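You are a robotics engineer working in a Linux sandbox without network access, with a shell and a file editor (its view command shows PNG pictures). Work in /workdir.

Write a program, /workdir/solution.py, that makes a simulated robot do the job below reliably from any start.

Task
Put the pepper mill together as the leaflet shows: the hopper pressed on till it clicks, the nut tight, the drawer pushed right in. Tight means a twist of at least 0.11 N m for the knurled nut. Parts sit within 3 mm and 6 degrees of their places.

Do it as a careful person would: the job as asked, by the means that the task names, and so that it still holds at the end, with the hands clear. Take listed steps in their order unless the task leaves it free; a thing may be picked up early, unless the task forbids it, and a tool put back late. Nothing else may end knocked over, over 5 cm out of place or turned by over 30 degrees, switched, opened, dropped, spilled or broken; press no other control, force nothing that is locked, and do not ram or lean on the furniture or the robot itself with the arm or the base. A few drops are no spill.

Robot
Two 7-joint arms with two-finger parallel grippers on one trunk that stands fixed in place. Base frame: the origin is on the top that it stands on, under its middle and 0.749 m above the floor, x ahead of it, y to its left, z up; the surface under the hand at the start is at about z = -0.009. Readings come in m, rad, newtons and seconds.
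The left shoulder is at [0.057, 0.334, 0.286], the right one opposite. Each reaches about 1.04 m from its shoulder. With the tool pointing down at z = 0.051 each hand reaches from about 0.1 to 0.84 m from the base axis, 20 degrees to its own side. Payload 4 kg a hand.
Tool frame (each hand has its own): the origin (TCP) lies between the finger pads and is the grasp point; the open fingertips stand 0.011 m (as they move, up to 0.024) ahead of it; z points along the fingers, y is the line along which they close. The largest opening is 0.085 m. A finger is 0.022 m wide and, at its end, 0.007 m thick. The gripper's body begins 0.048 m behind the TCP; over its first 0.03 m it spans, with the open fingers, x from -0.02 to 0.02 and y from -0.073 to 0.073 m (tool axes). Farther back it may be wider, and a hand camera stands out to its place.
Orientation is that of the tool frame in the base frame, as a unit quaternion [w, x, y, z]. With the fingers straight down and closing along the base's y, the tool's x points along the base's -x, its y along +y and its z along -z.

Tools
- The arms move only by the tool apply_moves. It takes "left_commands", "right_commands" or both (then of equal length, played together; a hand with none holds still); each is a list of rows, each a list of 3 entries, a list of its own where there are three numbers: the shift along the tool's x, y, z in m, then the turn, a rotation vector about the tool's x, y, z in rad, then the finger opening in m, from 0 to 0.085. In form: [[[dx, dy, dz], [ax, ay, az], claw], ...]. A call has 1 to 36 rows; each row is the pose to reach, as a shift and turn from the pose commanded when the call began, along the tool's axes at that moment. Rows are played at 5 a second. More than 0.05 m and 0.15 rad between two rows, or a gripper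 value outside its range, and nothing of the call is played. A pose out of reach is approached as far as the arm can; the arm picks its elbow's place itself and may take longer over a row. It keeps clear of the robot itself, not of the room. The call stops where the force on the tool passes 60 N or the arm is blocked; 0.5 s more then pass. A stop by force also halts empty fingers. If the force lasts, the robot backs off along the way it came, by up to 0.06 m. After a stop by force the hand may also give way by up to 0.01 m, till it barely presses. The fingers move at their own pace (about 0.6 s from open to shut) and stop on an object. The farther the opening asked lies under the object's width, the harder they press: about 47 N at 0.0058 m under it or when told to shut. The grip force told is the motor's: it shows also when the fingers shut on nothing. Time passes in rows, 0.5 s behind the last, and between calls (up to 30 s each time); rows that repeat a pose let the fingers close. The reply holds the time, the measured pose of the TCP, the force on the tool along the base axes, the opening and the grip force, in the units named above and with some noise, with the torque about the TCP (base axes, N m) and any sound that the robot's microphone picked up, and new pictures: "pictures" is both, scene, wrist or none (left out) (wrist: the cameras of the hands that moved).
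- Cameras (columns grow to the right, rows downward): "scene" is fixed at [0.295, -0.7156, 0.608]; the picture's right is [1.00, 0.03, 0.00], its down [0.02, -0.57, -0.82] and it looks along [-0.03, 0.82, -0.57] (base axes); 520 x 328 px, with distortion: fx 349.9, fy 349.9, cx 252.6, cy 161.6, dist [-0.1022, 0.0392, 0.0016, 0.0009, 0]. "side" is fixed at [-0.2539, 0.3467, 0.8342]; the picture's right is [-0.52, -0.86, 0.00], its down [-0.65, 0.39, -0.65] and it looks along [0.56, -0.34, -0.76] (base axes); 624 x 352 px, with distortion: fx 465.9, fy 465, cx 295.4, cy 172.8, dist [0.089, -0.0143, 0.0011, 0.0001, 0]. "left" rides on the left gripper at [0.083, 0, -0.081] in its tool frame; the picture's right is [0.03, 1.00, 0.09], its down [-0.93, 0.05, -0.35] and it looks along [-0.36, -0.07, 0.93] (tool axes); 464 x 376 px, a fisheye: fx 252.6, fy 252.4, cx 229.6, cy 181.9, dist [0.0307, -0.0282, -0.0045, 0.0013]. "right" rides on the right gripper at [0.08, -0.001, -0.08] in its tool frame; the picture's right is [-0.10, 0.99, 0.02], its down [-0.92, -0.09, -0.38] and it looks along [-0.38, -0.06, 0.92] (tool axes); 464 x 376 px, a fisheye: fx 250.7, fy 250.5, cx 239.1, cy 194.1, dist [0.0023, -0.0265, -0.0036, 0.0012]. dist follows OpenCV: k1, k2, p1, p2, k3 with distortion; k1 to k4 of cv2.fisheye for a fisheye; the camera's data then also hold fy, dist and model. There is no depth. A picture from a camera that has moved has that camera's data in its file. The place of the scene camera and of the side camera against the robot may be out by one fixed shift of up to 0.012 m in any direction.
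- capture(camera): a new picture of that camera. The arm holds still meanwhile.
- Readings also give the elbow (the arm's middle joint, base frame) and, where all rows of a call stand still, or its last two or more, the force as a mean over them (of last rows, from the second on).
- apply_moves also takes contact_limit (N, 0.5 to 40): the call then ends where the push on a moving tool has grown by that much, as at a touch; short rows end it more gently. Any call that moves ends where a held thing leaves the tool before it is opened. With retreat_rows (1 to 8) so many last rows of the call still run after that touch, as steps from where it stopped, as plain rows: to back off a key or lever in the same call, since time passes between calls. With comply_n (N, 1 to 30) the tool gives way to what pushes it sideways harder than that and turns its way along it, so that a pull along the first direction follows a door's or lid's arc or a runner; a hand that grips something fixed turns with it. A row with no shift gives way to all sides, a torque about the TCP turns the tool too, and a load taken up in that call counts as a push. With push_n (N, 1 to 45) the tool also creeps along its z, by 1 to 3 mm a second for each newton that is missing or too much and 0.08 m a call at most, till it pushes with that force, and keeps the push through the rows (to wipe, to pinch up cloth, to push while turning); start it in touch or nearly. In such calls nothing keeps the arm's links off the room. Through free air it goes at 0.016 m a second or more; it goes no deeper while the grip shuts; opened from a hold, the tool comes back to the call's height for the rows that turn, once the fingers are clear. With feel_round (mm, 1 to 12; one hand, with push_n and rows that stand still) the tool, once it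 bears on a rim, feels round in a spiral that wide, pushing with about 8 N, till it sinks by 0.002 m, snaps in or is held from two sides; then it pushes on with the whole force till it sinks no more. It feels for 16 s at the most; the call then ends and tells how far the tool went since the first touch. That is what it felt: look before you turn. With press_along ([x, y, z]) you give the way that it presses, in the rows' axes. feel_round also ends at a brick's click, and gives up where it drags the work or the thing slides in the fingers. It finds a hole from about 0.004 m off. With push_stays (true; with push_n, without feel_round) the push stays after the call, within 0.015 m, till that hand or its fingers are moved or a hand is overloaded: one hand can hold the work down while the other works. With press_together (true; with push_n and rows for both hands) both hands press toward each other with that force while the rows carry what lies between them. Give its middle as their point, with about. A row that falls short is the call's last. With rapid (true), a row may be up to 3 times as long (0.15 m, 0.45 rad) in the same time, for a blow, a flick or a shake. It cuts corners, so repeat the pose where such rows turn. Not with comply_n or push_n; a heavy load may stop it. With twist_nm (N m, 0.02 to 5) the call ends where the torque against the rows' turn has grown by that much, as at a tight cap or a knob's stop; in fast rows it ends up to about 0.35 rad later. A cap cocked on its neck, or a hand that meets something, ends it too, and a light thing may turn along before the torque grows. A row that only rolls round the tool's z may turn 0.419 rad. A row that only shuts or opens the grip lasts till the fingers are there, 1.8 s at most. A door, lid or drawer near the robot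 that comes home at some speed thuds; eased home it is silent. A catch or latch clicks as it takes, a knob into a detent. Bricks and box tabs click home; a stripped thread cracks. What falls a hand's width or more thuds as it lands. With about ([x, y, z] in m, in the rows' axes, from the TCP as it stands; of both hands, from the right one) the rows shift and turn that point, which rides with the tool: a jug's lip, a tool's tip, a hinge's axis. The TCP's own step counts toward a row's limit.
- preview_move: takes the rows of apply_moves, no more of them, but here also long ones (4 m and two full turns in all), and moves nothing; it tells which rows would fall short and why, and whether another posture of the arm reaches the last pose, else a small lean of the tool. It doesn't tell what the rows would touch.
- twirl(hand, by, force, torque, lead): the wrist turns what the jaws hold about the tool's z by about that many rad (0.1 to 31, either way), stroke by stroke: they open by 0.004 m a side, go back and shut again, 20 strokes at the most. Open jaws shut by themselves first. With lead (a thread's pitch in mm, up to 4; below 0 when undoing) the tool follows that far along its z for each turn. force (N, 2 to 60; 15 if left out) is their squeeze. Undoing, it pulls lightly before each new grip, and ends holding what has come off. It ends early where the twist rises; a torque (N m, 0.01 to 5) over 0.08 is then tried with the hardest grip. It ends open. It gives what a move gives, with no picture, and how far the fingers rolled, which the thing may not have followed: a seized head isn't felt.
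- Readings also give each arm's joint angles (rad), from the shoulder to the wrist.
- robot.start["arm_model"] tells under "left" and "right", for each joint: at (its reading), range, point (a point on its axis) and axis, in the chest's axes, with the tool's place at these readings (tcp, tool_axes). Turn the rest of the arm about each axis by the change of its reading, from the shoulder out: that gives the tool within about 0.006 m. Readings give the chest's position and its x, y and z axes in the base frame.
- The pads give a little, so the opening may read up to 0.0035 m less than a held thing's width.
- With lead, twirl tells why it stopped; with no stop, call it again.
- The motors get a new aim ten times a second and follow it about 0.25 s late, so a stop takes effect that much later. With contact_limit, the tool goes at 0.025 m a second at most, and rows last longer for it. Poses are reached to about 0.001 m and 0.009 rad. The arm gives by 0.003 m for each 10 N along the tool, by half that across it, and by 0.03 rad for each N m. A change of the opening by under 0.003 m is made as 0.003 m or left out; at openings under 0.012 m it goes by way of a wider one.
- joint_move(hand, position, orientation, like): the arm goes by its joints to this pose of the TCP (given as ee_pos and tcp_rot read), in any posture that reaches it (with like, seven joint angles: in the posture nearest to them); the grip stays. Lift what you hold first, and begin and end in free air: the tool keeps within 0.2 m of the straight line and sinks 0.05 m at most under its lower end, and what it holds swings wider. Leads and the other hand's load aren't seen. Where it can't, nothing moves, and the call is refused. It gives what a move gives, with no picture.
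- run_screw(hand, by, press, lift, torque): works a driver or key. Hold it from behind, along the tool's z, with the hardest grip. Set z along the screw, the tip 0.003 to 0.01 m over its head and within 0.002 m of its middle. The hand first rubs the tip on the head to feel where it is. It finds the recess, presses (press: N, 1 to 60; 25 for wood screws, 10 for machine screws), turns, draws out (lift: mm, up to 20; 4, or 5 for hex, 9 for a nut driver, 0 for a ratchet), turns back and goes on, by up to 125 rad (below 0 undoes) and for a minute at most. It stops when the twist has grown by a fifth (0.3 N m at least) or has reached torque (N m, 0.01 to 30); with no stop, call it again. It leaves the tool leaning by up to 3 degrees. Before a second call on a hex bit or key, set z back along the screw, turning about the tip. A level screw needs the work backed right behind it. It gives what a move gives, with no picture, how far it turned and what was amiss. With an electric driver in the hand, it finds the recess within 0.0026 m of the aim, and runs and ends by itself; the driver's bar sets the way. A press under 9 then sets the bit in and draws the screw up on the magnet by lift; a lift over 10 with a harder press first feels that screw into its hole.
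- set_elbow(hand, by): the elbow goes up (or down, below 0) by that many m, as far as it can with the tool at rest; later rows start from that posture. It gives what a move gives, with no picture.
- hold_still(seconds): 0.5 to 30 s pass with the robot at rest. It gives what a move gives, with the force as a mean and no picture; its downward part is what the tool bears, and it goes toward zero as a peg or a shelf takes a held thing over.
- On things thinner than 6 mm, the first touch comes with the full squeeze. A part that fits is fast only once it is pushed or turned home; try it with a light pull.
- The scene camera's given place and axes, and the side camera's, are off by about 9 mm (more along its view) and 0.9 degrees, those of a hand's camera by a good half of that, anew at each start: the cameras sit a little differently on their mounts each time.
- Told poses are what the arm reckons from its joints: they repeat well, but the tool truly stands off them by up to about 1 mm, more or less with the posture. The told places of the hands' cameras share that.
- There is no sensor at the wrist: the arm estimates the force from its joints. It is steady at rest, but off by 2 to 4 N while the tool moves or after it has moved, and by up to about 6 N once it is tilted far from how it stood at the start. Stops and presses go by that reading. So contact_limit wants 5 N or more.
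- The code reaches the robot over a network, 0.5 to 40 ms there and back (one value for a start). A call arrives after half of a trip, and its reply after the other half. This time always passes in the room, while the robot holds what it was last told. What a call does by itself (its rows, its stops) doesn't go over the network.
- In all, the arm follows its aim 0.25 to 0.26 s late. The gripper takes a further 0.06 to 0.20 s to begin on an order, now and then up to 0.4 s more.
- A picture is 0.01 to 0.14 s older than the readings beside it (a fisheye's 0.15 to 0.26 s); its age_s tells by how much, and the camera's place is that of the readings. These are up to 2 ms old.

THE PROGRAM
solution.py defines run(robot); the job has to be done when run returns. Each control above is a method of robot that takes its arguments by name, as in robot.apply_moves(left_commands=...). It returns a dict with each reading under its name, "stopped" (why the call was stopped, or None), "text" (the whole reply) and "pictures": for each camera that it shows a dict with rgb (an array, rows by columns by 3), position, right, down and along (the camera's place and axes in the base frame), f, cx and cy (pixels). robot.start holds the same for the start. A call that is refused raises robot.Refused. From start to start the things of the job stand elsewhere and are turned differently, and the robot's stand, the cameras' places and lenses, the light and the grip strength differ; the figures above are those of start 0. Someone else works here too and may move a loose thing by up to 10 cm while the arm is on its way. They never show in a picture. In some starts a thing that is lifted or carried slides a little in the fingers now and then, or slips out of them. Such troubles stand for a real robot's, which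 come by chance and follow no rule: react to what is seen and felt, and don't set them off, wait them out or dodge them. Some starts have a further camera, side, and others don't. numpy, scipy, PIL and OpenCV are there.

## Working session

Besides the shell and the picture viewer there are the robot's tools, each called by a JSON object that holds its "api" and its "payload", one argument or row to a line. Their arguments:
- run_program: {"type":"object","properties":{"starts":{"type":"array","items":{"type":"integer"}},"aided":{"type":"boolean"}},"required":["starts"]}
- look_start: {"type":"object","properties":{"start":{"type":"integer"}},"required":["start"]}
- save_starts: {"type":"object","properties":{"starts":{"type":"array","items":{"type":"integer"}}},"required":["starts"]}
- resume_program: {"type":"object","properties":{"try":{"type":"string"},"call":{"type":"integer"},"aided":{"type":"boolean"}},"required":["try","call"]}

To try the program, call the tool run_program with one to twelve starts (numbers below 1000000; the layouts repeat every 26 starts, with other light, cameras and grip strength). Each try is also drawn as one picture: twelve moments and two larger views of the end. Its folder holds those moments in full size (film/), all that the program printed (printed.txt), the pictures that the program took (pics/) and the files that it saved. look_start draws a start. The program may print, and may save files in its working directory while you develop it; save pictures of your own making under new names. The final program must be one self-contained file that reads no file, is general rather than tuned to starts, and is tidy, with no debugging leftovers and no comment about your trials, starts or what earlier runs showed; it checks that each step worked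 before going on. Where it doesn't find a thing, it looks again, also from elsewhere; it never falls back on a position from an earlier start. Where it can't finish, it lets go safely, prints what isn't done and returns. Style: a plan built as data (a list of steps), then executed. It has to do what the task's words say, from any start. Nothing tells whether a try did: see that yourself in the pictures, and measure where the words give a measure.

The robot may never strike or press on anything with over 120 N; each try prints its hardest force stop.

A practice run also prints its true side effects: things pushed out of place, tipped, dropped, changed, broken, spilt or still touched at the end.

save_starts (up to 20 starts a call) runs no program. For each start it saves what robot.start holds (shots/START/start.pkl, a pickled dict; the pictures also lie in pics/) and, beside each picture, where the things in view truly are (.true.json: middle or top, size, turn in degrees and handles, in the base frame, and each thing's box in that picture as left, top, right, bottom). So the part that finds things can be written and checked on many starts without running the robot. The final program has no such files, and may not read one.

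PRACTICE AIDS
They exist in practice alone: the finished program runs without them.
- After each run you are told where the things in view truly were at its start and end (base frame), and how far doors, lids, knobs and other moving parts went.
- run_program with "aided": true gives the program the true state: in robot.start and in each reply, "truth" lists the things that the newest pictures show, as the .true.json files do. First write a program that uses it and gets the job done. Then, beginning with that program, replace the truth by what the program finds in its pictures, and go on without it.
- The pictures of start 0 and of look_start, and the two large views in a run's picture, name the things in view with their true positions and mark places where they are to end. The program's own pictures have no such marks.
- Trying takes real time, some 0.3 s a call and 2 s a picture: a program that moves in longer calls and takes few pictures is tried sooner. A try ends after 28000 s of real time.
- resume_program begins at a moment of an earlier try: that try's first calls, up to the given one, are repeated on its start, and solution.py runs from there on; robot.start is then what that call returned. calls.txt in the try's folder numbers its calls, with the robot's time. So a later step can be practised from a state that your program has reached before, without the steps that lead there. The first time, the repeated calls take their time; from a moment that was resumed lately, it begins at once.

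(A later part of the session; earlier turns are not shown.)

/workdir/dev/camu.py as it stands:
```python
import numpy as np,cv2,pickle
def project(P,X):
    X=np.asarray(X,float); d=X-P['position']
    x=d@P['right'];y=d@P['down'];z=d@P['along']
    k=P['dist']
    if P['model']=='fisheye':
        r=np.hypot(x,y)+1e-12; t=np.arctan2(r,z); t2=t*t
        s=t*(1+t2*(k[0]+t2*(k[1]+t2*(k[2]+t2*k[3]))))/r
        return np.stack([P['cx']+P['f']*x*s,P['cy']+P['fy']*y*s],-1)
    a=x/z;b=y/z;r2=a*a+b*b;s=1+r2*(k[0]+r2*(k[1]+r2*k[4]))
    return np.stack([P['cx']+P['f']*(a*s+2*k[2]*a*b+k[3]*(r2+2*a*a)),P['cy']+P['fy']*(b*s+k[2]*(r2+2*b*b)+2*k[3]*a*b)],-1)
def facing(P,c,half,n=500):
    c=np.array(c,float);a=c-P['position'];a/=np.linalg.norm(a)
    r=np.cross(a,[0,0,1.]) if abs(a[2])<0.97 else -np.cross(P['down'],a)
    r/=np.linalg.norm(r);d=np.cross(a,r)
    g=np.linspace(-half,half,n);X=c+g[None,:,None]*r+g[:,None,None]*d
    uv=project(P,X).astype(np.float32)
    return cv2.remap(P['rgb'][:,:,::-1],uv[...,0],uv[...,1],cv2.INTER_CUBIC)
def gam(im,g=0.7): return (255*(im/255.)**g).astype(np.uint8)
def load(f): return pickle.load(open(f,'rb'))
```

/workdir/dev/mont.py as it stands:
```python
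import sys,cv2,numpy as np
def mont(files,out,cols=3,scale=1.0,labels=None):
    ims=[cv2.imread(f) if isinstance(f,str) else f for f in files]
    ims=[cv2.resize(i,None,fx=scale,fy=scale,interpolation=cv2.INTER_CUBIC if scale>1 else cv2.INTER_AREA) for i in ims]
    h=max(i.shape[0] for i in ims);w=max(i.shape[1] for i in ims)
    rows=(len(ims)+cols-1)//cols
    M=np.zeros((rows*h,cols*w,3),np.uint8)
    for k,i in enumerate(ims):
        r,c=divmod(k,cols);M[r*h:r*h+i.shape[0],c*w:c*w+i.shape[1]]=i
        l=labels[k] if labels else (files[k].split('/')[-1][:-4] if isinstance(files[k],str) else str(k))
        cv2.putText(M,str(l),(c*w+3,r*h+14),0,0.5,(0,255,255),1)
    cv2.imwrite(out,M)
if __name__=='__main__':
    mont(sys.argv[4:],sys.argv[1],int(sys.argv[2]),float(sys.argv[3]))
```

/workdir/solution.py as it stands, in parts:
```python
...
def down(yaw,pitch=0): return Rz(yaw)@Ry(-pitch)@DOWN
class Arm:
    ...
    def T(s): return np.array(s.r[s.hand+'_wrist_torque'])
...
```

{"api": "resume_program", "payload": {
  "try": "016_start9",
  "call": 298,
  "aided": true
}}

```text
start 9: the program ran to its end; ended at 799 s after 6 calls; force stops 0; side effects: none; picture: runs/017_start9/film.png
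truly, at the start (base frame, m): pepper mill case middle [0.347, -0.052, 0.034], turned 20.0 degrees; grinder spindle middle [0.524, -0.046, 0.046], turned -134.0 degrees; burr ring middle [0.216, -0.021, 0.004], turned 103.0 degrees; hopper lid middle [0.465, -0.232, -0.001], turned -54.0 degrees; crank middle [0.362, -0.203, 0.01], turned 66.0 degrees; pepper drawer middle [0.241, -0.109, 0.012], turned 117.0 degrees; brass hopper middle [0.117, -0.15, 0.01], turned -109.0 degrees; knurled nut middle [0.248, 0.028, 0.003], turned -104.0 degrees; pepper mill leaflet middle [0.431, 0.21, 0.135], turned -6.0 degrees; spindle block middle [0.524, -0.046, 0.004], turned -11.0 degrees; brass finial middle [0.612, -0.048, 0.004], turned 52.0 degrees; brass finial middle [0.646, -0.081, 0.004], turned 17.0 degrees; pillar candle middle [0.723, 0.038, 0.024], turned 23.0 degrees; brass finial middle [0.698, -0.054, 0.004], turned -1.0 degrees; wide pane middle [0.77, -0.049, 0.056], turned 92.0 degrees
truly, at the end (base frame, m): pepper mill case middle [0.335, -0.036, 0.034], turned 11.0 degrees; grinder spindle middle [0.335, -0.036, 0.09], turned -45.0 degrees; hopper lid middle [0.335, -0.036, 0.113], turned -65.0 degrees; crank middle [0.312, -0.016, 0.134], turned 140.0 degrees; pepper drawer middle [0.338, -0.051, 0.022], turned 11.0 degrees; brass hopper middle [0.335, -0.036, 0.091], turned -157.0 degrees; knurled nut middle [0.334, -0.035, 0.137], turned -18.0 degrees; spindle block middle [0.524, -0.046, 0.004], turned -11.0 degrees; pepper mill leaflet middle [0.431, 0.21, 0.135], turned -6.0 degrees; brass finial middle [0.612, -0.048, 0.004], turned 52.0 degrees; brass finial middle [0.646, -0.081, 0.004], turned 17.0 degrees; brass finial middle [0.698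, -0.054, 0.004], turned -1.0 degrees; brass finial middle [0.715, -0.1, 0.004], turned 2.0 degrees; pillar candle middle [0.723, 0.038, 0.024], turned 23.0 degrees; wide pane middle [0.77, -0.049, 0.056], turned 92.0 degrees
   TRUE pepper mill case [0.335, -0.036, 0.034] 11.0 0 [-0.006, 0.074]
   TRUE pepper drawer [0.338, -0.051, 0.022] 11.0 0 [0.004, 0.04]
[0.794, 0.257, -0.01, 2.517, -2.798, 0.34, 2.953] [0.1391, 0.258, 0.6932]
{'stopped': None, 'text': 'left hand would fall short: row 1 (row 1: joint 4, 7 at its end (1 is at the shoulder); short by 0.123 m and 0.0 rad; no clear posture reaches the last pose from here; it does with the tool turned by [-0.105, 0.175, -0.175] rad about the base axes)', 'left hand would fall short': 'row 1 (row 1: joint 4, 7 at its end (1 is at the shoulder); short by 0.123 m and 0.0 rad; no clear posture reaches the last pose from here; it does with the tool turned by [-0.105, 0.175, -0.175] rad about the base axes)', 'pictures': {}}
back t799 p [316.5  35.  186.5] z [ 357. -536.] h-56.2 F [-0.8 -0.8 -1.1] T [-0.17 -0.43  0.08] w 0.0 g 33.5 | 
    {'stopped': None, 'time': 798.8, 'left hand out of reach, approached as far as the arm can': 'row 1 (row 1: joint 4, 7 at its end (1 is at the shoulder); short by 0.019 m and 0.0 rad)', "left joints allow a turn about the tool's z of": [0.175, -6.283]}
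[0.234, 0.161, -0.543, 2.532, -2.812, 0.222, 3.033]
left hand would fall short: row 1 (row 1: joint 4, 7 at its end (1 is at the shoulder); short by 0.315 m and 0.0 rad; no clear posture reaches the last pose from here)
left hand would fall short: row 1 (row 1: joint 7 at its end (1 is at the shoulder); short by 0.481 m and 0.0 rad; no clear posture reaches the last pose from here)
```

```bash
cd /workdir; cat > dev/handfit.py <<'E'
import sys;sys.path.insert(0,'/workdir/dev')
from camu import *
from mont import mont
def plane(P,o,u,v,ur,vr,res=0.0005,grid=0.02):
    a=np.arange(*ur,res);b=np.arange(*vr,res)
    X=o+a[None,:,None]*u+b[:,None,None]*v
    uv=project(P,X).astype(np.float32); im=gam(cv2.remap(P['rgb'][:,:,::-1],uv[...,0],uv[...,1],cv2.INTER_CUBIC),0.55).copy()
    for g in np.arange(np.ceil(ur[0]/grid)*grid,ur[1],grid):
        x=int((g-ur[0])/res); im[::3,min(x,im.shape[1]-1)]=(0,0,255); cv2.putText(im,'%d'%round(g*100),(x,im.shape[0]-3),0,0.4,(255,0,0),1)
    for g in np.arange(np.ceil(vr[0]/grid)*grid,vr[1],grid):
        y=int((g-vr[0])/res); im[min(y,im.shape[0]-1),::3]=(0,0,255); cv2.putText(im,'%d'%round(g*100),(0,y),0,0.4,(255,0,0),1)
    return im
if __name__=='__main__':
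    A=load('runs/014_start9/f2.pkl');P=load('runs/014_start9/f3.pkl')
    i1=plane(P,A['tcp'],A['R'][:,0],A['R'][:,2],(-0.1,0.12),(-0.24,0.04))
    A=load('runs/015_start9/f3.pkl');P=load('runs/015_start9/f0.pkl')
    s=pickle.load(open('shots/0/start.pkl','rb'))['pictures']['scene']
    out=[i1]
    for n,c in((14,'scene'),(3,'scene')):
        s=pickle.load(open(f'shots/{n}/start.pkl','rb'))['pictures'][c]
        out.append(plane(s,np.zeros(3),np.array([1.,0,0]),np.array([0,0,-1.]),(-0.26,0.18),(-0.46,0.1),0.001,0.04))
    mont(out,'/tmp/a.png',3,1)
E
python3 dev/handfit.py
```

```text
(no output)
```

View /tmp/a.png

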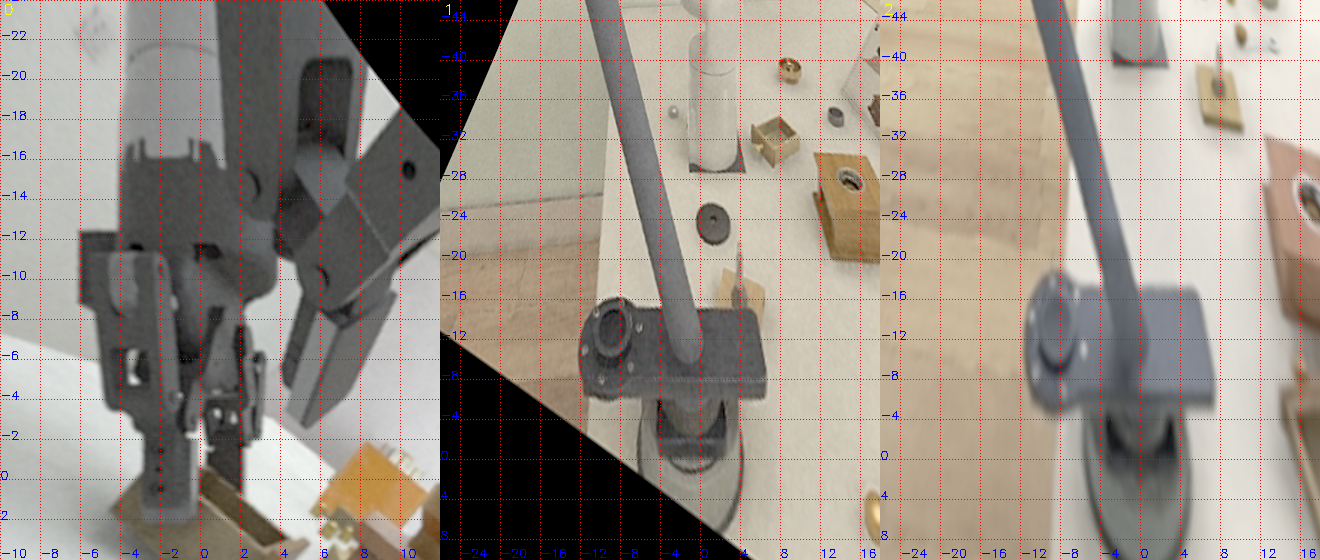

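```bash
cd /workdir; mkdir -p dev/src; cat > dev/src/10_geometry.py <<'E'
"""Puts a pepper mill together with two arms, by sight and by touch.

The hand cameras survey the table, the parts are measured by fitting edge models to the
pictures, and the steps of PLAN (at the end of the file) are carried out and checked one by one.
Lengths are in m, angles in rad, and a pose is a 4 x 4 matrix in the base frame.
"""
import itertools
from dataclasses import dataclass, field

import cv2
import numpy as np
from scipy import ndimage
from scipy.spatial.transform import Rotation

UP = np.array([0.0, 0.0, 1.0])


class Setback(Exception):
    """A step did not work out; it may be tried again."""


# ---------------------------------------------------------------------------- geometry

def wrap(angle):
    return (angle + np.pi) % (2 * np.pi) - np.pi


def length(v):
    return np.linalg.norm(v, axis=-1)


def unit(v):
    return v / (length(v)[..., None] + 1e-12)


def level(angle):
    """The horizontal unit vector with this bearing."""
    return np.stack([np.cos(angle), np.sin(angle), np.zeros_like(angle, float)], -1)


def bearing(v):
    return np.arctan2(v[..., 1], v[..., 0])


def around(count):
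    return np.arange(count) * 2 * np.pi / count


def rotation(vector):
    return Rotation.from_rotvec(vector).as_matrix()


def about(axis, angle):
    """Rotations about a coordinate axis (0, 1, 2)."""
    return rotation(np.multiply.outer(angle, np.eye(3)[axis]))


def pose(position=(0, 0, 0), axes=np.eye(3)):
    position, axes = np.asarray(position, float), np.asarray(axes)
    out = np.zeros(np.broadcast_shapes(position.shape[:-1], axes.shape[:-2]) + (4, 4))
    out[..., :3, :3], out[..., :3, 3], out[..., 3, 3] = axes, position, 1
    return out


def place_of(frame):
    return frame[..., :3, 3]


def yaw_of(frame):
    return bearing(frame[..., :3, 0])


def tilt_of(frame):
    return np.arccos(np.clip(frame[..., 2, 2], -1, 1))


def carry(frame, points):
    """Points (n, 3) given in a frame, or in each of many frames, in the frame's parent."""
    return np.asarray(points) @ np.swapaxes(frame[..., :3, :3], -1, -2) + frame[..., None, :3, 3]


def shifted(frame, shift):
    return pose(place_of(frame) + shift, frame[..., :3, :3])


def spun(frame, angle):
    """The frame turned about its own z axis."""
    return frame @ pose(axes=about(2, angle))


def step_between(start, end):
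    """Shift and rotation vector that lead from one pose to another, in the first one's axes."""
    change = np.linalg.inv(start) @ end
    return place_of(change), Rotation.from_matrix(change[..., :3, :3]).as_rotvec()


def straight(start, end, stride=0.04):
    """Poses along the straight way from start (left out) to end."""
    shift, turn = step_between(start, end)
    count = int(max(1, np.ceil(length(shift) / stride), np.ceil(length(turn) / 0.13)))
    share = np.arange(1, count + 1)[:, None] / count
    return start @ pose(share * shift, rotation(share * turn))


@dataclass
class Solid:
    """A box about a frame's origin whose upright edges are rounded, if need be to a cylinder."""
    frame: np.ndarray
    half: tuple
    rounding: float = 0.0

    def distance(self, points):
        local = np.abs((points - place_of(self.frame)) @ self.frame[:3, :3]) - self.half
        x, y, z = local[..., 0] + self.rounding, local[..., 1] + self.rounding, local[..., 2]
        side = np.hypot(x.clip(0), y.clip(0)) + np.maximum(x, y).clip(None, 0) - self.rounding
        return np.hypot(side.clip(0), z.clip(0)) + np.maximum(side, z).clip(None, 0)


def rod(start, end, radius):
    start, end = np.asarray(start, float), np.asarray(end, float)
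    axes = Rotation.align_vectors([end - start], [UP])[0].as_matrix()
    return Solid(pose((start + end) / 2, axes), (radius, radius, length(end - start) / 2), radius)


def clearance(solids, centres, radii):
    """The least gap between balls (..., n, 3) and any of the solids."""
    gap = np.ones(centres.shape[:-2])
    for solid in solids:
        gap = np.minimum(gap, (solid.distance(centres) - radii).min(-1))
    return gap

E
cat > dev/src/20_arm.py <<'E'

# ---------------------------------------------------------------------------- the arms

UPPER_ARM, FOREARM, WRIST_TO_TCP = 0.4208, 0.3143, 0.3095
WIDE_OPEN = 0.085
PARKED = np.array([0.0, 0.0, 0.0, 0.9, 0.0, 1.2, 0.0])
TRUNK = [rod((0, 0, -0.02), (0, 0, 0.06), 0.053),
         Solid(pose((-0.026, 0, 0.09)), (0.095, 0.032, 0.032), 0.005),
         rod((-0.01, 0, 0.1), (-0.23, 0, 1.0), 0.02)]


def fingertips(opening):
    """How far the fingertips stand ahead of the TCP: the fingers swing on links."""
    link = 0.0571
    return 0.0238 - link * (1 - np.sqrt(1 - (opening / 2 / link - 0.106) ** 2))


def hand_balls(opening):
    """Balls (x, y, z, radius) in the tool frame that cover the hand, its camera and the wrist."""
    tip, half = fingertips(opening), opening / 2
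    side = [(x, half + 0.005, tip - back, 0.007) for x in (-0.005, 0.005)
            for back in (0.006, 0.018, 0.03)]
    side += [(0, half + 0.012, tip - 0.046, 0.016), (0, 0.033 + half * 0.55, tip - 0.068, 0.02),
             (0, 0.044 + half * 0.25, -0.078, 0.021), (0, 0.012, -0.087, 0.036),
             (0.056, 0.024, -0.165, 0.028)]
    middle = [(0, 0, -0.115, 0.042), (0, 0, -0.145, 0.043), (0, 0, -0.18, 0.046),
              (0, 0, -0.22, 0.048), (0, 0, -0.26, 0.052), (0, 0, -0.31, 0.06),
              (0.087, 0, -0.092, 0.022), (0.055, 0, -0.1, 0.014), (-0.044, 0, -0.105, 0.027)]
    return np.array(side + [(x, -y, z, r) for x, y, z, r in side] + middle)


def hand_axes(heading, lean=0.0, toward=0.0):
    """Fingers down and the camera on the heading's side; then the fingers lean toward a bearing."""
    tip = -np.asarray(lean)[..., None] * level(np.asarray(toward) + np.pi / 2)
    return rotation(tip) @ about(2, heading) @ np.diag([1.0, -1.0, -1.0])


class Arm:
    """One arm: its readings, its elbow-up kinematics and its moves.

    Postures are seven angles counted about +z and +y of the upright arm; `signs` turns them into
    the robot's own joint angles.
    """

    def __init__(self, rig, name):
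        self.rig, self.name = rig, name
        self.side = 1 if name == "left" else -1
        self.signs = np.array([-self.side, 1, self.side, 1, self.side, 1, self.side])
        foot = rig.model[name]["point"][0]
        self.shoulder = np.array([foot[0], foot[1], 0.0]) + rig.reply["chest position"]
        self.claw = min(self.width, WIDE_OPEN)
        self.load = np.zeros((0, 4))

    def reading(self, what):
        return np.array(self.rig.reply[f"{self.name}_{what}"])

    @property
    def tool(self):
        axes = Rotation.from_quat(np.roll(self.reading("tcp_rot"), -1)).as_matrix()
        return pose(self.reading("ee_pos"), axes)

    @property
    def width(self):
        return float(self.reading("width"))

    @property
    def posture(self):
        return self.reading("joint angles") * self.signs

    def solve(self, tools):
        """Postures for tool poses, and how far each stays from its joints' ends (below 0: out)."""
        wrist = place_of(tools) - WRIST_TO_TCP * tools[..., :3, 2] - self.shoulder
        fold = (length(wrist) ** 2 - UPPER_ARM ** 2 - FOREARM ** 2) / (2 * UPPER_ARM * FOREARM)
        elbow = np.arccos(np.clip(fold, np.cos(2.5), np.cos(0.3)))
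        swing = bearing(wrist)
        lift = (np.arctan2(length(wrist[..., :2]), wrist[..., 2])
                - np.arctan2(FOREARM * np.sin(elbow), UPPER_ARM + FOREARM * np.cos(elbow)))
        rest = about(1, -lift - elbow) @ about(2, -swing) @ tools[..., :3, :3] @ about(2, np.pi)
        twist = wrap(2 * bearing(rest[..., 2])) / 2
        rest = about(2, -twist) @ rest
        bend = np.arctan2(rest[..., 0, 2], rest[..., 2, 2])
        roll = np.arctan2(rest[..., 1, 0], rest[..., 1, 1])
        margin = np.min([(fold - np.cos(2.5)) * 2, (np.cos(0.3) - fold) * 2, 2.0 - np.abs(bend),
                         2.95 - np.abs(roll), 2.9 - np.abs(swing)], 0)
        return np.stack([swing, lift, 0 * lift, elbow, twist, bend, roll], -1), margin

    def links(self, postures):
        """The elbow, the wrist and the tool's pose in these postures."""
        axes, joints = np.eye(3), [self.shoulder]
        for pair, reach in enumerate((UPPER_ARM, FOREARM, WRIST_TO_TCP)):
            axes = axes @ about(2, postures[..., 2 * pair]) @ about(1, postures[..., 2 * pair + 1])
            joints.append(joints[-1] + reach * axes[..., 2])
        return joints[1], joints[2], pose(joints[3], axes @ about(2, postures[..., 6] + np.pi))

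    def column(self):
        foot = self.shoulder * (1, 1, 0)
        return [rod(foot - 0.02 * UP, self.shoulder + 0.05 * UP, 0.048),
                rod(self.shoulder - 0.06 * UP, self.shoulder + 0.06 * UP, 0.068)]

    def solids(self):
        """The arm above its column, as it stands."""
        tool, elbow = self.tool, self.reading("elbow")
        palm, wrist = carry(tool, [(0, 0, -0.05), (0, 0, -WRIST_TO_TCP)])
        return [rod(self.shoulder, elbow, 0.06), rod(elbow, wrist, 0.06), rod(wrist, palm, 0.06)]

    def room(self, tools, solids, opening=None, load=None):
        """The gap that hand, load and forearm keep from the solids in each tool pose."""
        balls = np.vstack([hand_balls(self.width if opening is None else opening),
                           self.load if load is None else load])
        elbow, wrist, _ = self.links(self.solve(tools)[0])
        share = np.linspace(0.2, 1, 5)[:, None]
        forearm = wrist[..., None, :] * (1 - share) + elbow[..., None, :] * share
        return np.minimum(clearance(solids, carry(tools, balls[:, :3]), balls[:, 3]),
                          clearance(solids, forearm, 0.055))

    def rows(self, shifts, turns, **options):
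        rows = [[list(map(float, s)), list(map(float, t)), float(self.claw)]
                for s, t in zip(shifts, turns)]
        return self.rig.call("apply_moves", **{self.name + "_commands": rows}, **options)

    def follow(self, tools, **options):
        """Plays a run of poses; tells whether something stopped it."""
        for first in range(0, len(tools), 22):
            if self.rows(*step_between(self.tool, tools[first:first + 22]), **options)["stopped"]:
                return True
            if not self.is_at(tools[first:first + 22][-1], 0.008, 0.018):
                return first + 22 < len(tools)
        return False

    def is_at(self, tool, within, within_turn):
        shift, turn = step_between(self.tool, tool)
        return length(shift) < within and length(turn) < within_turn

    def line(self, tool, stride=0.04, **options):
        return self.follow(straight(self.tool, tool, stride), **options)

    def nudge(self, shift, stride=0.04, **options):
        return self.line(shifted(self.tool, shift), stride, **options)

    def rest(self, count=1, **options):
        return self.rows(np.zeros((count, 3)), np.zeros((count, 3)), **options)

    def fingers(self, opening):
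        self.claw = float(np.clip(opening, 0, WIDE_OPEN))
        self.rest()

    def swing_path(self, start, end):
        """Tool poses along the even sweep of the joints between two postures."""
        for count in range(1, 200):
            tools = self.links(np.linspace(start, end, count + 1))[2]
            shift, turn = step_between(tools[:-1], tools[1:])
            if length(shift).max() < 0.04 and length(turn).max() < 0.13:
                break
        return tools[1:]

    def route(self, goal, solids):
        """The lowest roomy way to a pose, in three legs: up, across and down."""
        start, best = self.tool, (-np.inf, None)
        for height, folded in itertools.chain(((h, False) for h in np.arange(0, 0.5, 0.04)),
                                              ((h, True) for h in (0.2, 0.3, 0.42))):
            ends = np.array([shifted(t, UP * max(0, height - t[2, 3])) for t in (start, goal)])
            postures, margins = self.solve(ends)
            ends = np.where(margins[:, None, None] < 0, self.links(postures)[2], ends)
            stops = list(postures)
            if folded:
                stops[1:1] = [np.array([q[0], 0, 0, 1.5, 0, 1.6, q[6]]) for q in postures]
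            across = np.concatenate([self.swing_path(a, b) for a, b in zip(stops, stops[1:])])
            across[-1] = ends[1]
            legs = straight(start, ends[0], 0.03), across, straight(ends[1], goal, 0.03)
            gaps = [self.room(leg, solids).min() for leg in legs]
            given = self.room(np.array([start, goal]), solids).clip(None, 0.01) - 0.002
            score = min(gaps[1] - 0.025, 0) + min(gaps[0] - given[0], 0) + min(gaps[2] - given[1], 0)
            if score > best[0] + 0.002:
                best = score, legs
            if score == 0:
                break
        return best[1]

    def straighten(self, tool):
        """In free air: brings the arm to its elbow-up posture for this pose if it has strayed."""
        posture = self.solve(tool)[0]
        stray = np.abs(posture - self.posture)
        if stray[2] > 0.4 or stray[4:].max() > 1.2 or not self.is_at(tool, 0.015, 0.05):
            quaternion = np.roll(Rotation.from_matrix(tool[:3, :3]).as_quat(), 1)
            try:
                self.rig.call("joint_move", hand=self.name, position=place_of(tool).tolist(),
                              orientation=quaternion.tolist(), like=(posture * self.signs).tolist())
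            except Setback:
                if not self.is_at(tool, 0.03, 0.1):
                    raise

    def travel(self, goal, solids):
        """Goes to a pose through free air."""
        rise, across, _ = self.route(goal, solids)
        if not self.is_at(rise[-1], 0.002, 0.02) and self.follow(rise):
            raise Setback(f"the {self.name} hand was stopped on its way up")
        self.follow(np.concatenate([straight(self.tool, across[0]), across[1:]]))
        if self.rig.reply["stopped"]:
            raise Setback(f"the {self.name} hand was stopped: {self.rig.reply['stopped']}")
        self.straighten(across[-1])
        if self.line(goal, 0.03) or not self.is_at(goal, 0.006, 0.04):
            raise Setback(f"the {self.name} hand did not get to its place")

    def park(self, solids):
        if np.abs(self.posture - PARKED)[:4].max() > 0.4:
            posture = PARKED.copy()
            posture[6] = np.clip(self.solve(self.tool)[0][6], -2, 2)
            self.travel(self.links(posture)[2], solids)


class Rig:
    """The robot, its newest readings and its two arms."""

    def __init__(self, robot):
        self.robot, self.reply, self.model = robot, robot.start, robot.start["arm_model"]
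        self.arms = [Arm(self, "left"), Arm(self, "right")]
        self.heard = ""

    def call(self, control, **arguments):
        try:
            self.reply = getattr(self.robot, control)(**arguments)
        except self.robot.Refused as refusal:
            raise Setback(f"{control} was refused: {refusal}") from refusal
        self.heard += str(self.reply.get("heard", ""))
        return self.reply

    def other(self, arm):
        return self.arms[arm is self.arms[0]]

    def fixed_solids(self):
        return TRUNK + self.arms[0].column() + self.arms[1].column()

E
cat > dev/collect.py <<'E'
import pickle,time
STATIONS=[((0.37,0.33),0.0,0.15),((0.37,0.33),-2.0,0.15),((0.56,0.2),2.4,0.15),((0.5,0.05),0.3,0.15),((0.3,0.08),0.0,0.15),((0.18,0.05),-1.5,0.1)]
def run(robot):
    rig=Rig(robot); T={}
    def note(r):
        for t in r['truth']: T[t['name'] if 'finial' not in t['name'] and 'pane' not in t['name'] else t['name']+str(np.round(t['centre'],2))]=t
    note(robot.start); D=[]
    def snap(cam,tag):
        r=rig.call('capture',camera=cam); note(r); P=dict(r['pictures'][cam]); P['tag']=tag;P['cam']=cam
        P['reply']={k:v for k,v in r.items() if k not in('pictures','text')}
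        D.append(P)
    def solids(arm):
        S=rig.fixed_solids()+rig.other(arm).solids()
        for n,t in T.items():
            F=pose(t['centre'],about(2,np.radians(t['yaw']))); h=np.array(t['size'])/2
            if 'leaflet' in n: S.append(Solid(F@pose(axes=about(0,np.arctan2(h[2],h[1]))),(h[0],np.hypot(h[1],h[2]),0.01)))
            else: S.append(Solid(F,h))
        return S
    for a in rig.arms:
        a.nudge(UP*max(0.01,0.38-a.tool[2,3])); a.park(solids(a)); print(a.posture)
    for c in ('scene','side'):
        if c in robot.start['pictures']: snap(c,'survey')
    N=['pepper mill case','grinder spindle','burr ring','brass hopper','hopper lid','crank','knurled nut','pepper drawer']
    for a in rig.arms:
        for (x,y),h,l in STATIONS:
            try:
                a.travel(pose((x,y*a.side,0.37),hand_axes(h*a.side,l,h*a.side)),solids(a)); snap(a.name,'survey')
            except Setback as e: print(e,x,y)
        z0=T[N[0]]['foot_top_z'][0]
        for n in N:
            if n not in T: print('unseen',n); continue
            c=np.array(T[n]['centre']);c[2]=z0
            d=[abs(length((c-b.shoulder)[:2])-0.48) for b in rig.arms]
            if rig.arms[int(np.argmin(d))] is not a: continue
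            top=T[n]['size'][2]; got=0
            az=bearing(c-a.shoulder)
            hs=np.radians(T[n]['yaw'])+around(4) if 'case' in n else az+np.array([2.1,0,-2.1])
            for h in sorted(hs,key=lambda h:wrap(h-az)):
                out=0.07*level(h) if 'case' in n else 0
                C=np.array([pose(c+out+UP*top,hand_axes(h,l,t))@pose((0,0,-b)) for l in (0,0.25,0.5,0.7) for b in (0.06,0.1,0.15) for t in around(8)])
                ok=(a.solve(C)[1]>0.05)&(a.room(C,solids(a))>0.022)
                if not ok.any(): continue
                try: a.travel(C[ok.argmax()],solids(a)); snap(a.name,n); got+=1
                except Setback as e: print(n,e)
            if got<3: print(n,got)
        a.park(solids(a))
    pickle.dump(dict(pics=D,truth=T),open('data.pkl','wb'))
E
cat dev/src/10_geometry.py dev/src/20_arm.py dev/collect.py > solution.py
```

```text
(no output)
```

{"api": "run_program", "payload": {
  "starts": [0,14],
  "aided": true
}}

```text
start 0: the program crashed; ended at 13 s after 9 calls; force stops 0; side effects: none; picture: runs/018_start0/film.png
truly, at the start (base frame, m): pepper mill case middle [0.308, 0.109, 0.03], turned -174.0 degrees; grinder spindle middle [0.193, -0.143, 0.042], turned -69.0 degrees; burr ring middle [0.154, 0.083, 0.0], turned -99.0 degrees; hopper lid middle [0.349, -0.106, -0.004], turned -152.0 degrees; crank middle [0.346, -0.27, 0.007], turned 17.0 degrees; pepper drawer middle [0.212, -0.025, 0.008], turned -124.0 degrees; brass hopper middle [0.241, 0.293, 0.007], turned -116.0 degrees; knurled nut middle [0.065, 0.088, -0.001], turned 94.0 degrees; pepper mill leaflet middle [0.549, -0.057, 0.119], turned -82.0 degrees; spindle block middle [0.193, -0.143, 0.0], turned -84.0 degrees
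truly, at the end (base frame, m): pepper mill case middle [0.308, 0.109, 0.03], turned -174.0 degrees; grinder spindle middle [0.193, -0.143, 0.042], turned -69.0 degrees; burr ring middle [0.154, 0.083, 0.0], turned -99.0 degrees; hopper lid middle [0.349, -0.106, -0.004], turned -152.0 degrees; crank middle [0.346, -0.27, 0.007], turned 17.0 degrees; pepper drawer middle [0.212, -0.025, 0.008], turned -124.0 degrees; brass hopper middle [0.241, 0.293, 0.007], turned -116.0 degrees; knurled nut middle [0.065, 0.088, -0.001], turned 94.0 degrees
[ 0.548  0.017 -0.565  0.885  0.026  1.201  1.988]
[ 0.044  0.003 -0.054  0.894  0.012  1.21  -2.018]
Traceback (most recent call last):
  File "solution.py", line 390, in run
    a.travel(pose((x,y*a.side,0.37),hand_axes(h*a.side,l,h*a.side)),solids(a)); snap(a.name,'survey')
                                                                    ~~~~~~^^^
  File "solution.py", line 376, in solids
    S=rig.fixed_solids()+rig.other(arm).solids()
                         ~~~~~~~~~~~~~~~~~~~~~^^
  File "solution.py", line 233, in solids
    tool, elbow = self.tool, self.reading("elbow")
                  ^^^^^^^^^
  File "solution.py", line 190, in tool
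    axes = Rotation.from_quat(np.roll(self.reading("tcp_rot"), -1)).as_matrix()
                                      ~~~~~~~~~~~~^^^^^^^^^^^
  File "solution.py", line 186, in reading
    return np.array(self.rig.reply[f"{self.name}_{what}"])
                    ~~~~~~~~~~~~~~^^^^^^^^^^^^^^^^^^^^^^^
KeyError: 'right_tcp_rot'

start 14: the program crashed; ended at 11 s after 8 calls; force stops 0; side effects: none; picture: runs/018_start14/film.png
truly, at the start (base frame, m): pepper mill case middle [0.258, 0.197, 0.038], turned -94.0 degrees; grinder spindle middle [0.068, 0.096, 0.049], turned 77.0 degrees; burr ring middle [0.321, 0.392, 0.009], turned -154.0 degrees; hopper lid middle [0.047, 0.2, 0.004], turned -35.0 degrees; crank middle [0.276, -0.014, 0.015], turned -126.0 degrees; pepper drawer middle [0.175, 0.33, 0.017], turned -61.0 degrees; brass hopper middle [0.264, 0.511, 0.015], turned 85.0 degrees; knurled nut middle [-0.014, 0.405, 0.008], turned 1.0 degrees; pillar candle middle [0.317, -0.127, 0.034], turned -43.0 degrees; pepper mill leaflet middle [0.489, 0.291, 0.124], turned -80.0 degrees; brass finial middle [0.231, -0.07, 0.01], turned -111.0 degrees; brass finial middle [0.168, -0.042, 0.01], turned -122.0 degrees; brass finial middle [0.22, -0.113, 0.01], turned -90.0 degrees; wide pane middle [0.228, -0.193, 0.062], turned 6.0 degrees; wide pane middle [0.232, -0.235, 0.062], turned 6.0 degrees; brass finial middle [0.173, -0.142, 0.01], turned -84.0 degrees
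truly, at the end (base frame, m): pepper mill case middle [0.258, 0.197, 0.038], turned -94.0 degrees; grinder spindle middle [0.068, 0.096, 0.049], turned 77.0 degrees; burr ring middle [0.321, 0.392, 0.009], turned -154.0 degrees; hopper lid middle [0.047, 0.2, 0.004], turned -35.0 degrees; crank middle [0.276, -0.014, 0.015], turned -126.0 degrees; pepper drawer middle [0.175, 0.33, 0.017], turned -61.0 degrees; brass hopper middle [0.264, 0.511, 0.015], turned 85.0 degrees; knurled nut middle [-0.014, 0.405, 0.008], turned 1.0 degrees
[ 0.22   0.009 -0.215  0.888 -0.003  1.206 -1.998]
[ 0.326 -0.012 -0.318  0.918 -0.012  1.189 -1.997]
Traceback (most recent call last):
  File "solution.py", line 390, in run
    a.travel(pose((x,y*a.side,0.37),hand_axes(h*a.side,l,h*a.side)),solids(a)); snap(a.name,'survey')
                                                                    ~~~~~~^^^
  File "solution.py", line 376, in solids
    S=rig.fixed_solids()+rig.other(arm).solids()
                         ~~~~~~~~~~~~~~~~~~~~~^^
  File "solution.py", line 233, in solids
    tool, elbow = self.tool, self.reading("elbow")
                  ^^^^^^^^^
  File "solution.py", line 190, in tool
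    axes = Rotation.from_quat(np.roll(self.reading("tcp_rot"), -1)).as_matrix()
                                      ~~~~~~~~~~~~^^^^^^^^^^^
  File "solution.py", line 186, in reading
    return np.array(self.rig.reply[f"{self.name}_{what}"])
                    ~~~~~~~~~~~~~~^^^^^^^^^^^^^^^^^^^^^^^
KeyError: 'right_tcp_rot'
```

```bash
cd /workdir; ls runs; cat runs/018*/printed.txt runs/019*/printed.txt; grep -c joint_move runs/01[89]*/calls.txt
```

```text
002_start1
004_start0
005_start0
006_start9
007_start9
008_start9
009_start9
010_start9
011_start9
012_start9
013_start9
014_start9
015_start9
016_start9
017_start9
018_start0
018_start14
[ 0.548  0.017 -0.565  0.885  0.026  1.201  1.988]
[ 0.044  0.003 -0.054  0.894  0.012  1.21  -2.018]
Traceback (most recent call last):
  File "solution.py", line 390, in run
    a.travel(pose((x,y*a.side,0.37),hand_axes(h*a.side,l,h*a.side)),solids(a)); snap(a.name,'survey')
                                                                    ~~~~~~^^^
  File "solution.py", line 376, in solids
    S=rig.fixed_solids()+rig.other(arm).solids()
                         ~~~~~~~~~~~~~~~~~~~~~^^
  File "solution.py", line 233, in solids
    tool, elbow = self.tool, self.reading("elbow")
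                  ^^^^^^^^^
  File "solution.py", line 190, in tool
    axes = Rotation.from_quat(np.roll(self.reading("tcp_rot"), -1)).as_matrix()
                                      ~~~~~~~~~~~~^^^^^^^^^^^
  File "solution.py", line 186, in reading
    return np.array(self.rig.reply[f"{self.name}_{what}"])
                    ~~~~~~~~~~~~~~^^^^^^^^^^^^^^^^^^^^^^^
KeyError: 'right_tcp_rot'
[ 0.22   0.009 -0.215  0.888 -0.003  1.206 -1.998]
[ 0.326 -0.012 -0.318  0.918 -0.012  1.189 -1.997]
Traceback (most recent call last):
  File "solution.py", line 390, in run
    a.travel(pose((x,y*a.side,0.37),hand_axes(h*a.side,l,h*a.side)),solids(a)); snap(a.name,'survey')
                                                                    ~~~~~~^^^
  File "solution.py", line 376, in solids
    S=rig.fixed_solids()+rig.other(arm).solids()
                         ~~~~~~~~~~~~~~~~~~~~~^^
  File "solution.py", line 233, in solids
    tool, elbow = self.tool, self.reading("elbow")
                  ^^^^^^^^^
  File "solution.py", line 190, in tool
    axes = Rotation.from_quat(np.roll(self.reading("tcp_rot"), -1)).as_matrix()
                                      ~~~~~~~~~~~~^^^^^^^^^^^
  File "solution.py", line 186, in reading
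    return np.array(self.rig.reply[f"{self.name}_{what}"])
                    ~~~~~~~~~~~~~~^^^^^^^^^^^^^^^^^^^^^^^
KeyError: 'right_tcp_rot'
runs/018_start0/calls.txt:1
runs/018_start14/calls.txt:0cat: 'runs/019*/printed.txt': No such file or directory
```

```bash
cd /workdir && ls && ls dev dev/src && cat dev/src/10_geometry.py
```

```text
dev
pics
runs
shots
solution.py
start0
dev:
base0.py
base1.py
camu.py
collect.py
e1.py
e10.py
e11.py
e12.py
e13.py
e14.py
e2.py
e3.py
e4.py
e5.py
e6.py
e7.py
e8.py
e9.py
handfit.py
mont.py
src
tab.py

dev/src:
10_geometry.py
20_arm.py
"""Puts a pepper mill together with two arms, by sight and by touch.

The hand cameras survey the table, the parts are measured by fitting edge models to the
pictures, and the steps of PLAN (at the end of the file) are carried out and checked one by one.
Lengths are in m, angles in rad, and a pose is a 4 x 4 matrix in the base frame.
"""
import itertools
from dataclasses import dataclass, field

import cv2
import numpy as np
from scipy import ndimage
from scipy.spatial.transform import Rotation

UP = np.array([0.0, 0.0, 1.0])


class Setback(Exception):
    """A step did not work out; it may be tried again."""


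# ---------------------------------------------------------------------------- geometry

def wrap(angle):
    return (angle + np.pi) % (2 * np.pi) - np.pi


def length(v):
    return np.linalg.norm(v, axis=-1)


def unit(v):
    return v / (length(v)[..., None] + 1e-12)


def level(angle):
    """The horizontal unit vector with this bearing."""
    return np.stack([np.cos(angle), np.sin(angle), np.zeros_like(angle, float)], -1)


def bearing(v):
    return np.arctan2(v[..., 1], v[..., 0])


def around(count):
    return np.arange(count) * 2 * np.pi / count


def rotation(vector):
    return Rotation.from_rotvec(vector).as_matrix()


def about(axis, angle):
    """Rotations about a coordinate axis (0, 1, 2)."""
    return rotation(np.multiply.outer(angle, np.eye(3)[axis]))


def pose(position=(0, 0, 0), axes=np.eye(3)):
    position, axes = np.asarray(position, float), np.asarray(axes)
    out = np.zeros(np.broadcast_shapes(position.shape[:-1], axes.shape[:-2]) + (4, 4))
    out[..., :3, :3], out[..., :3, 3], out[..., 3, 3] = axes, position, 1
    return out


def place_of(frame):
    return frame[..., :3, 3]


def yaw_of(frame):
    return bearing(frame[..., :3, 0])


def tilt_of(frame):
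    return np.arccos(np.clip(frame[..., 2, 2], -1, 1))


def carry(frame, points):
    """Points (n, 3) given in a frame, or in each of many frames, in the frame's parent."""
    return np.asarray(points) @ np.swapaxes(frame[..., :3, :3], -1, -2) + frame[..., None, :3, 3]


def shifted(frame, shift):
    return pose(place_of(frame) + shift, frame[..., :3, :3])


def spun(frame, angle):
    """The frame turned about its own z axis."""
    return frame @ pose(axes=about(2, angle))


def step_between(start, end):
    """Shift and rotation vector that lead from one pose to another, in the first one's axes."""
    change = np.linalg.inv(start) @ end
    return place_of(change), Rotation.from_matrix(change[..., :3, :3]).as_rotvec()


def straight(start, end, stride=0.04):
    """Poses along the straight way from start (left out) to end."""
    shift, turn = step_between(start, end)
    count = int(max(1, np.ceil(length(shift) / stride), np.ceil(length(turn) / 0.13)))
    share = np.arange(1, count + 1)[:, None] / count
    return start @ pose(share * shift, rotation(share * turn))


@dataclass
class Solid:
    """A box about a frame's origin whose upright edges are rounded, if need be to a cylinder."""
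    frame: np.ndarray
    half: tuple
    rounding: float = 0.0

    def distance(self, points):
        local = np.abs((points - place_of(self.frame)) @ self.frame[:3, :3]) - self.half
        x, y, z = local[..., 0] + self.rounding, local[..., 1] + self.rounding, local[..., 2]
        side = np.hypot(x.clip(0), y.clip(0)) + np.maximum(x, y).clip(None, 0) - self.rounding
        return np.hypot(side.clip(0), z.clip(0)) + np.maximum(side, z).clip(None, 0)


def rod(start, end, radius):
    start, end = np.asarray(start, float), np.asarray(end, float)
    axes = Rotation.align_vectors([end - start], [UP])[0].as_matrix()
    return Solid(pose((start + end) / 2, axes), (radius, radius, length(end - start) / 2), radius)


def clearance(solids, centres, radii):
    """The least gap between balls (..., n, 3) and any of the solids."""
    gap = np.ones(centres.shape[:-2])
    for solid in solids:
        gap = np.minimum(gap, (solid.distance(centres) - radii).min(-1))
    return gap
```

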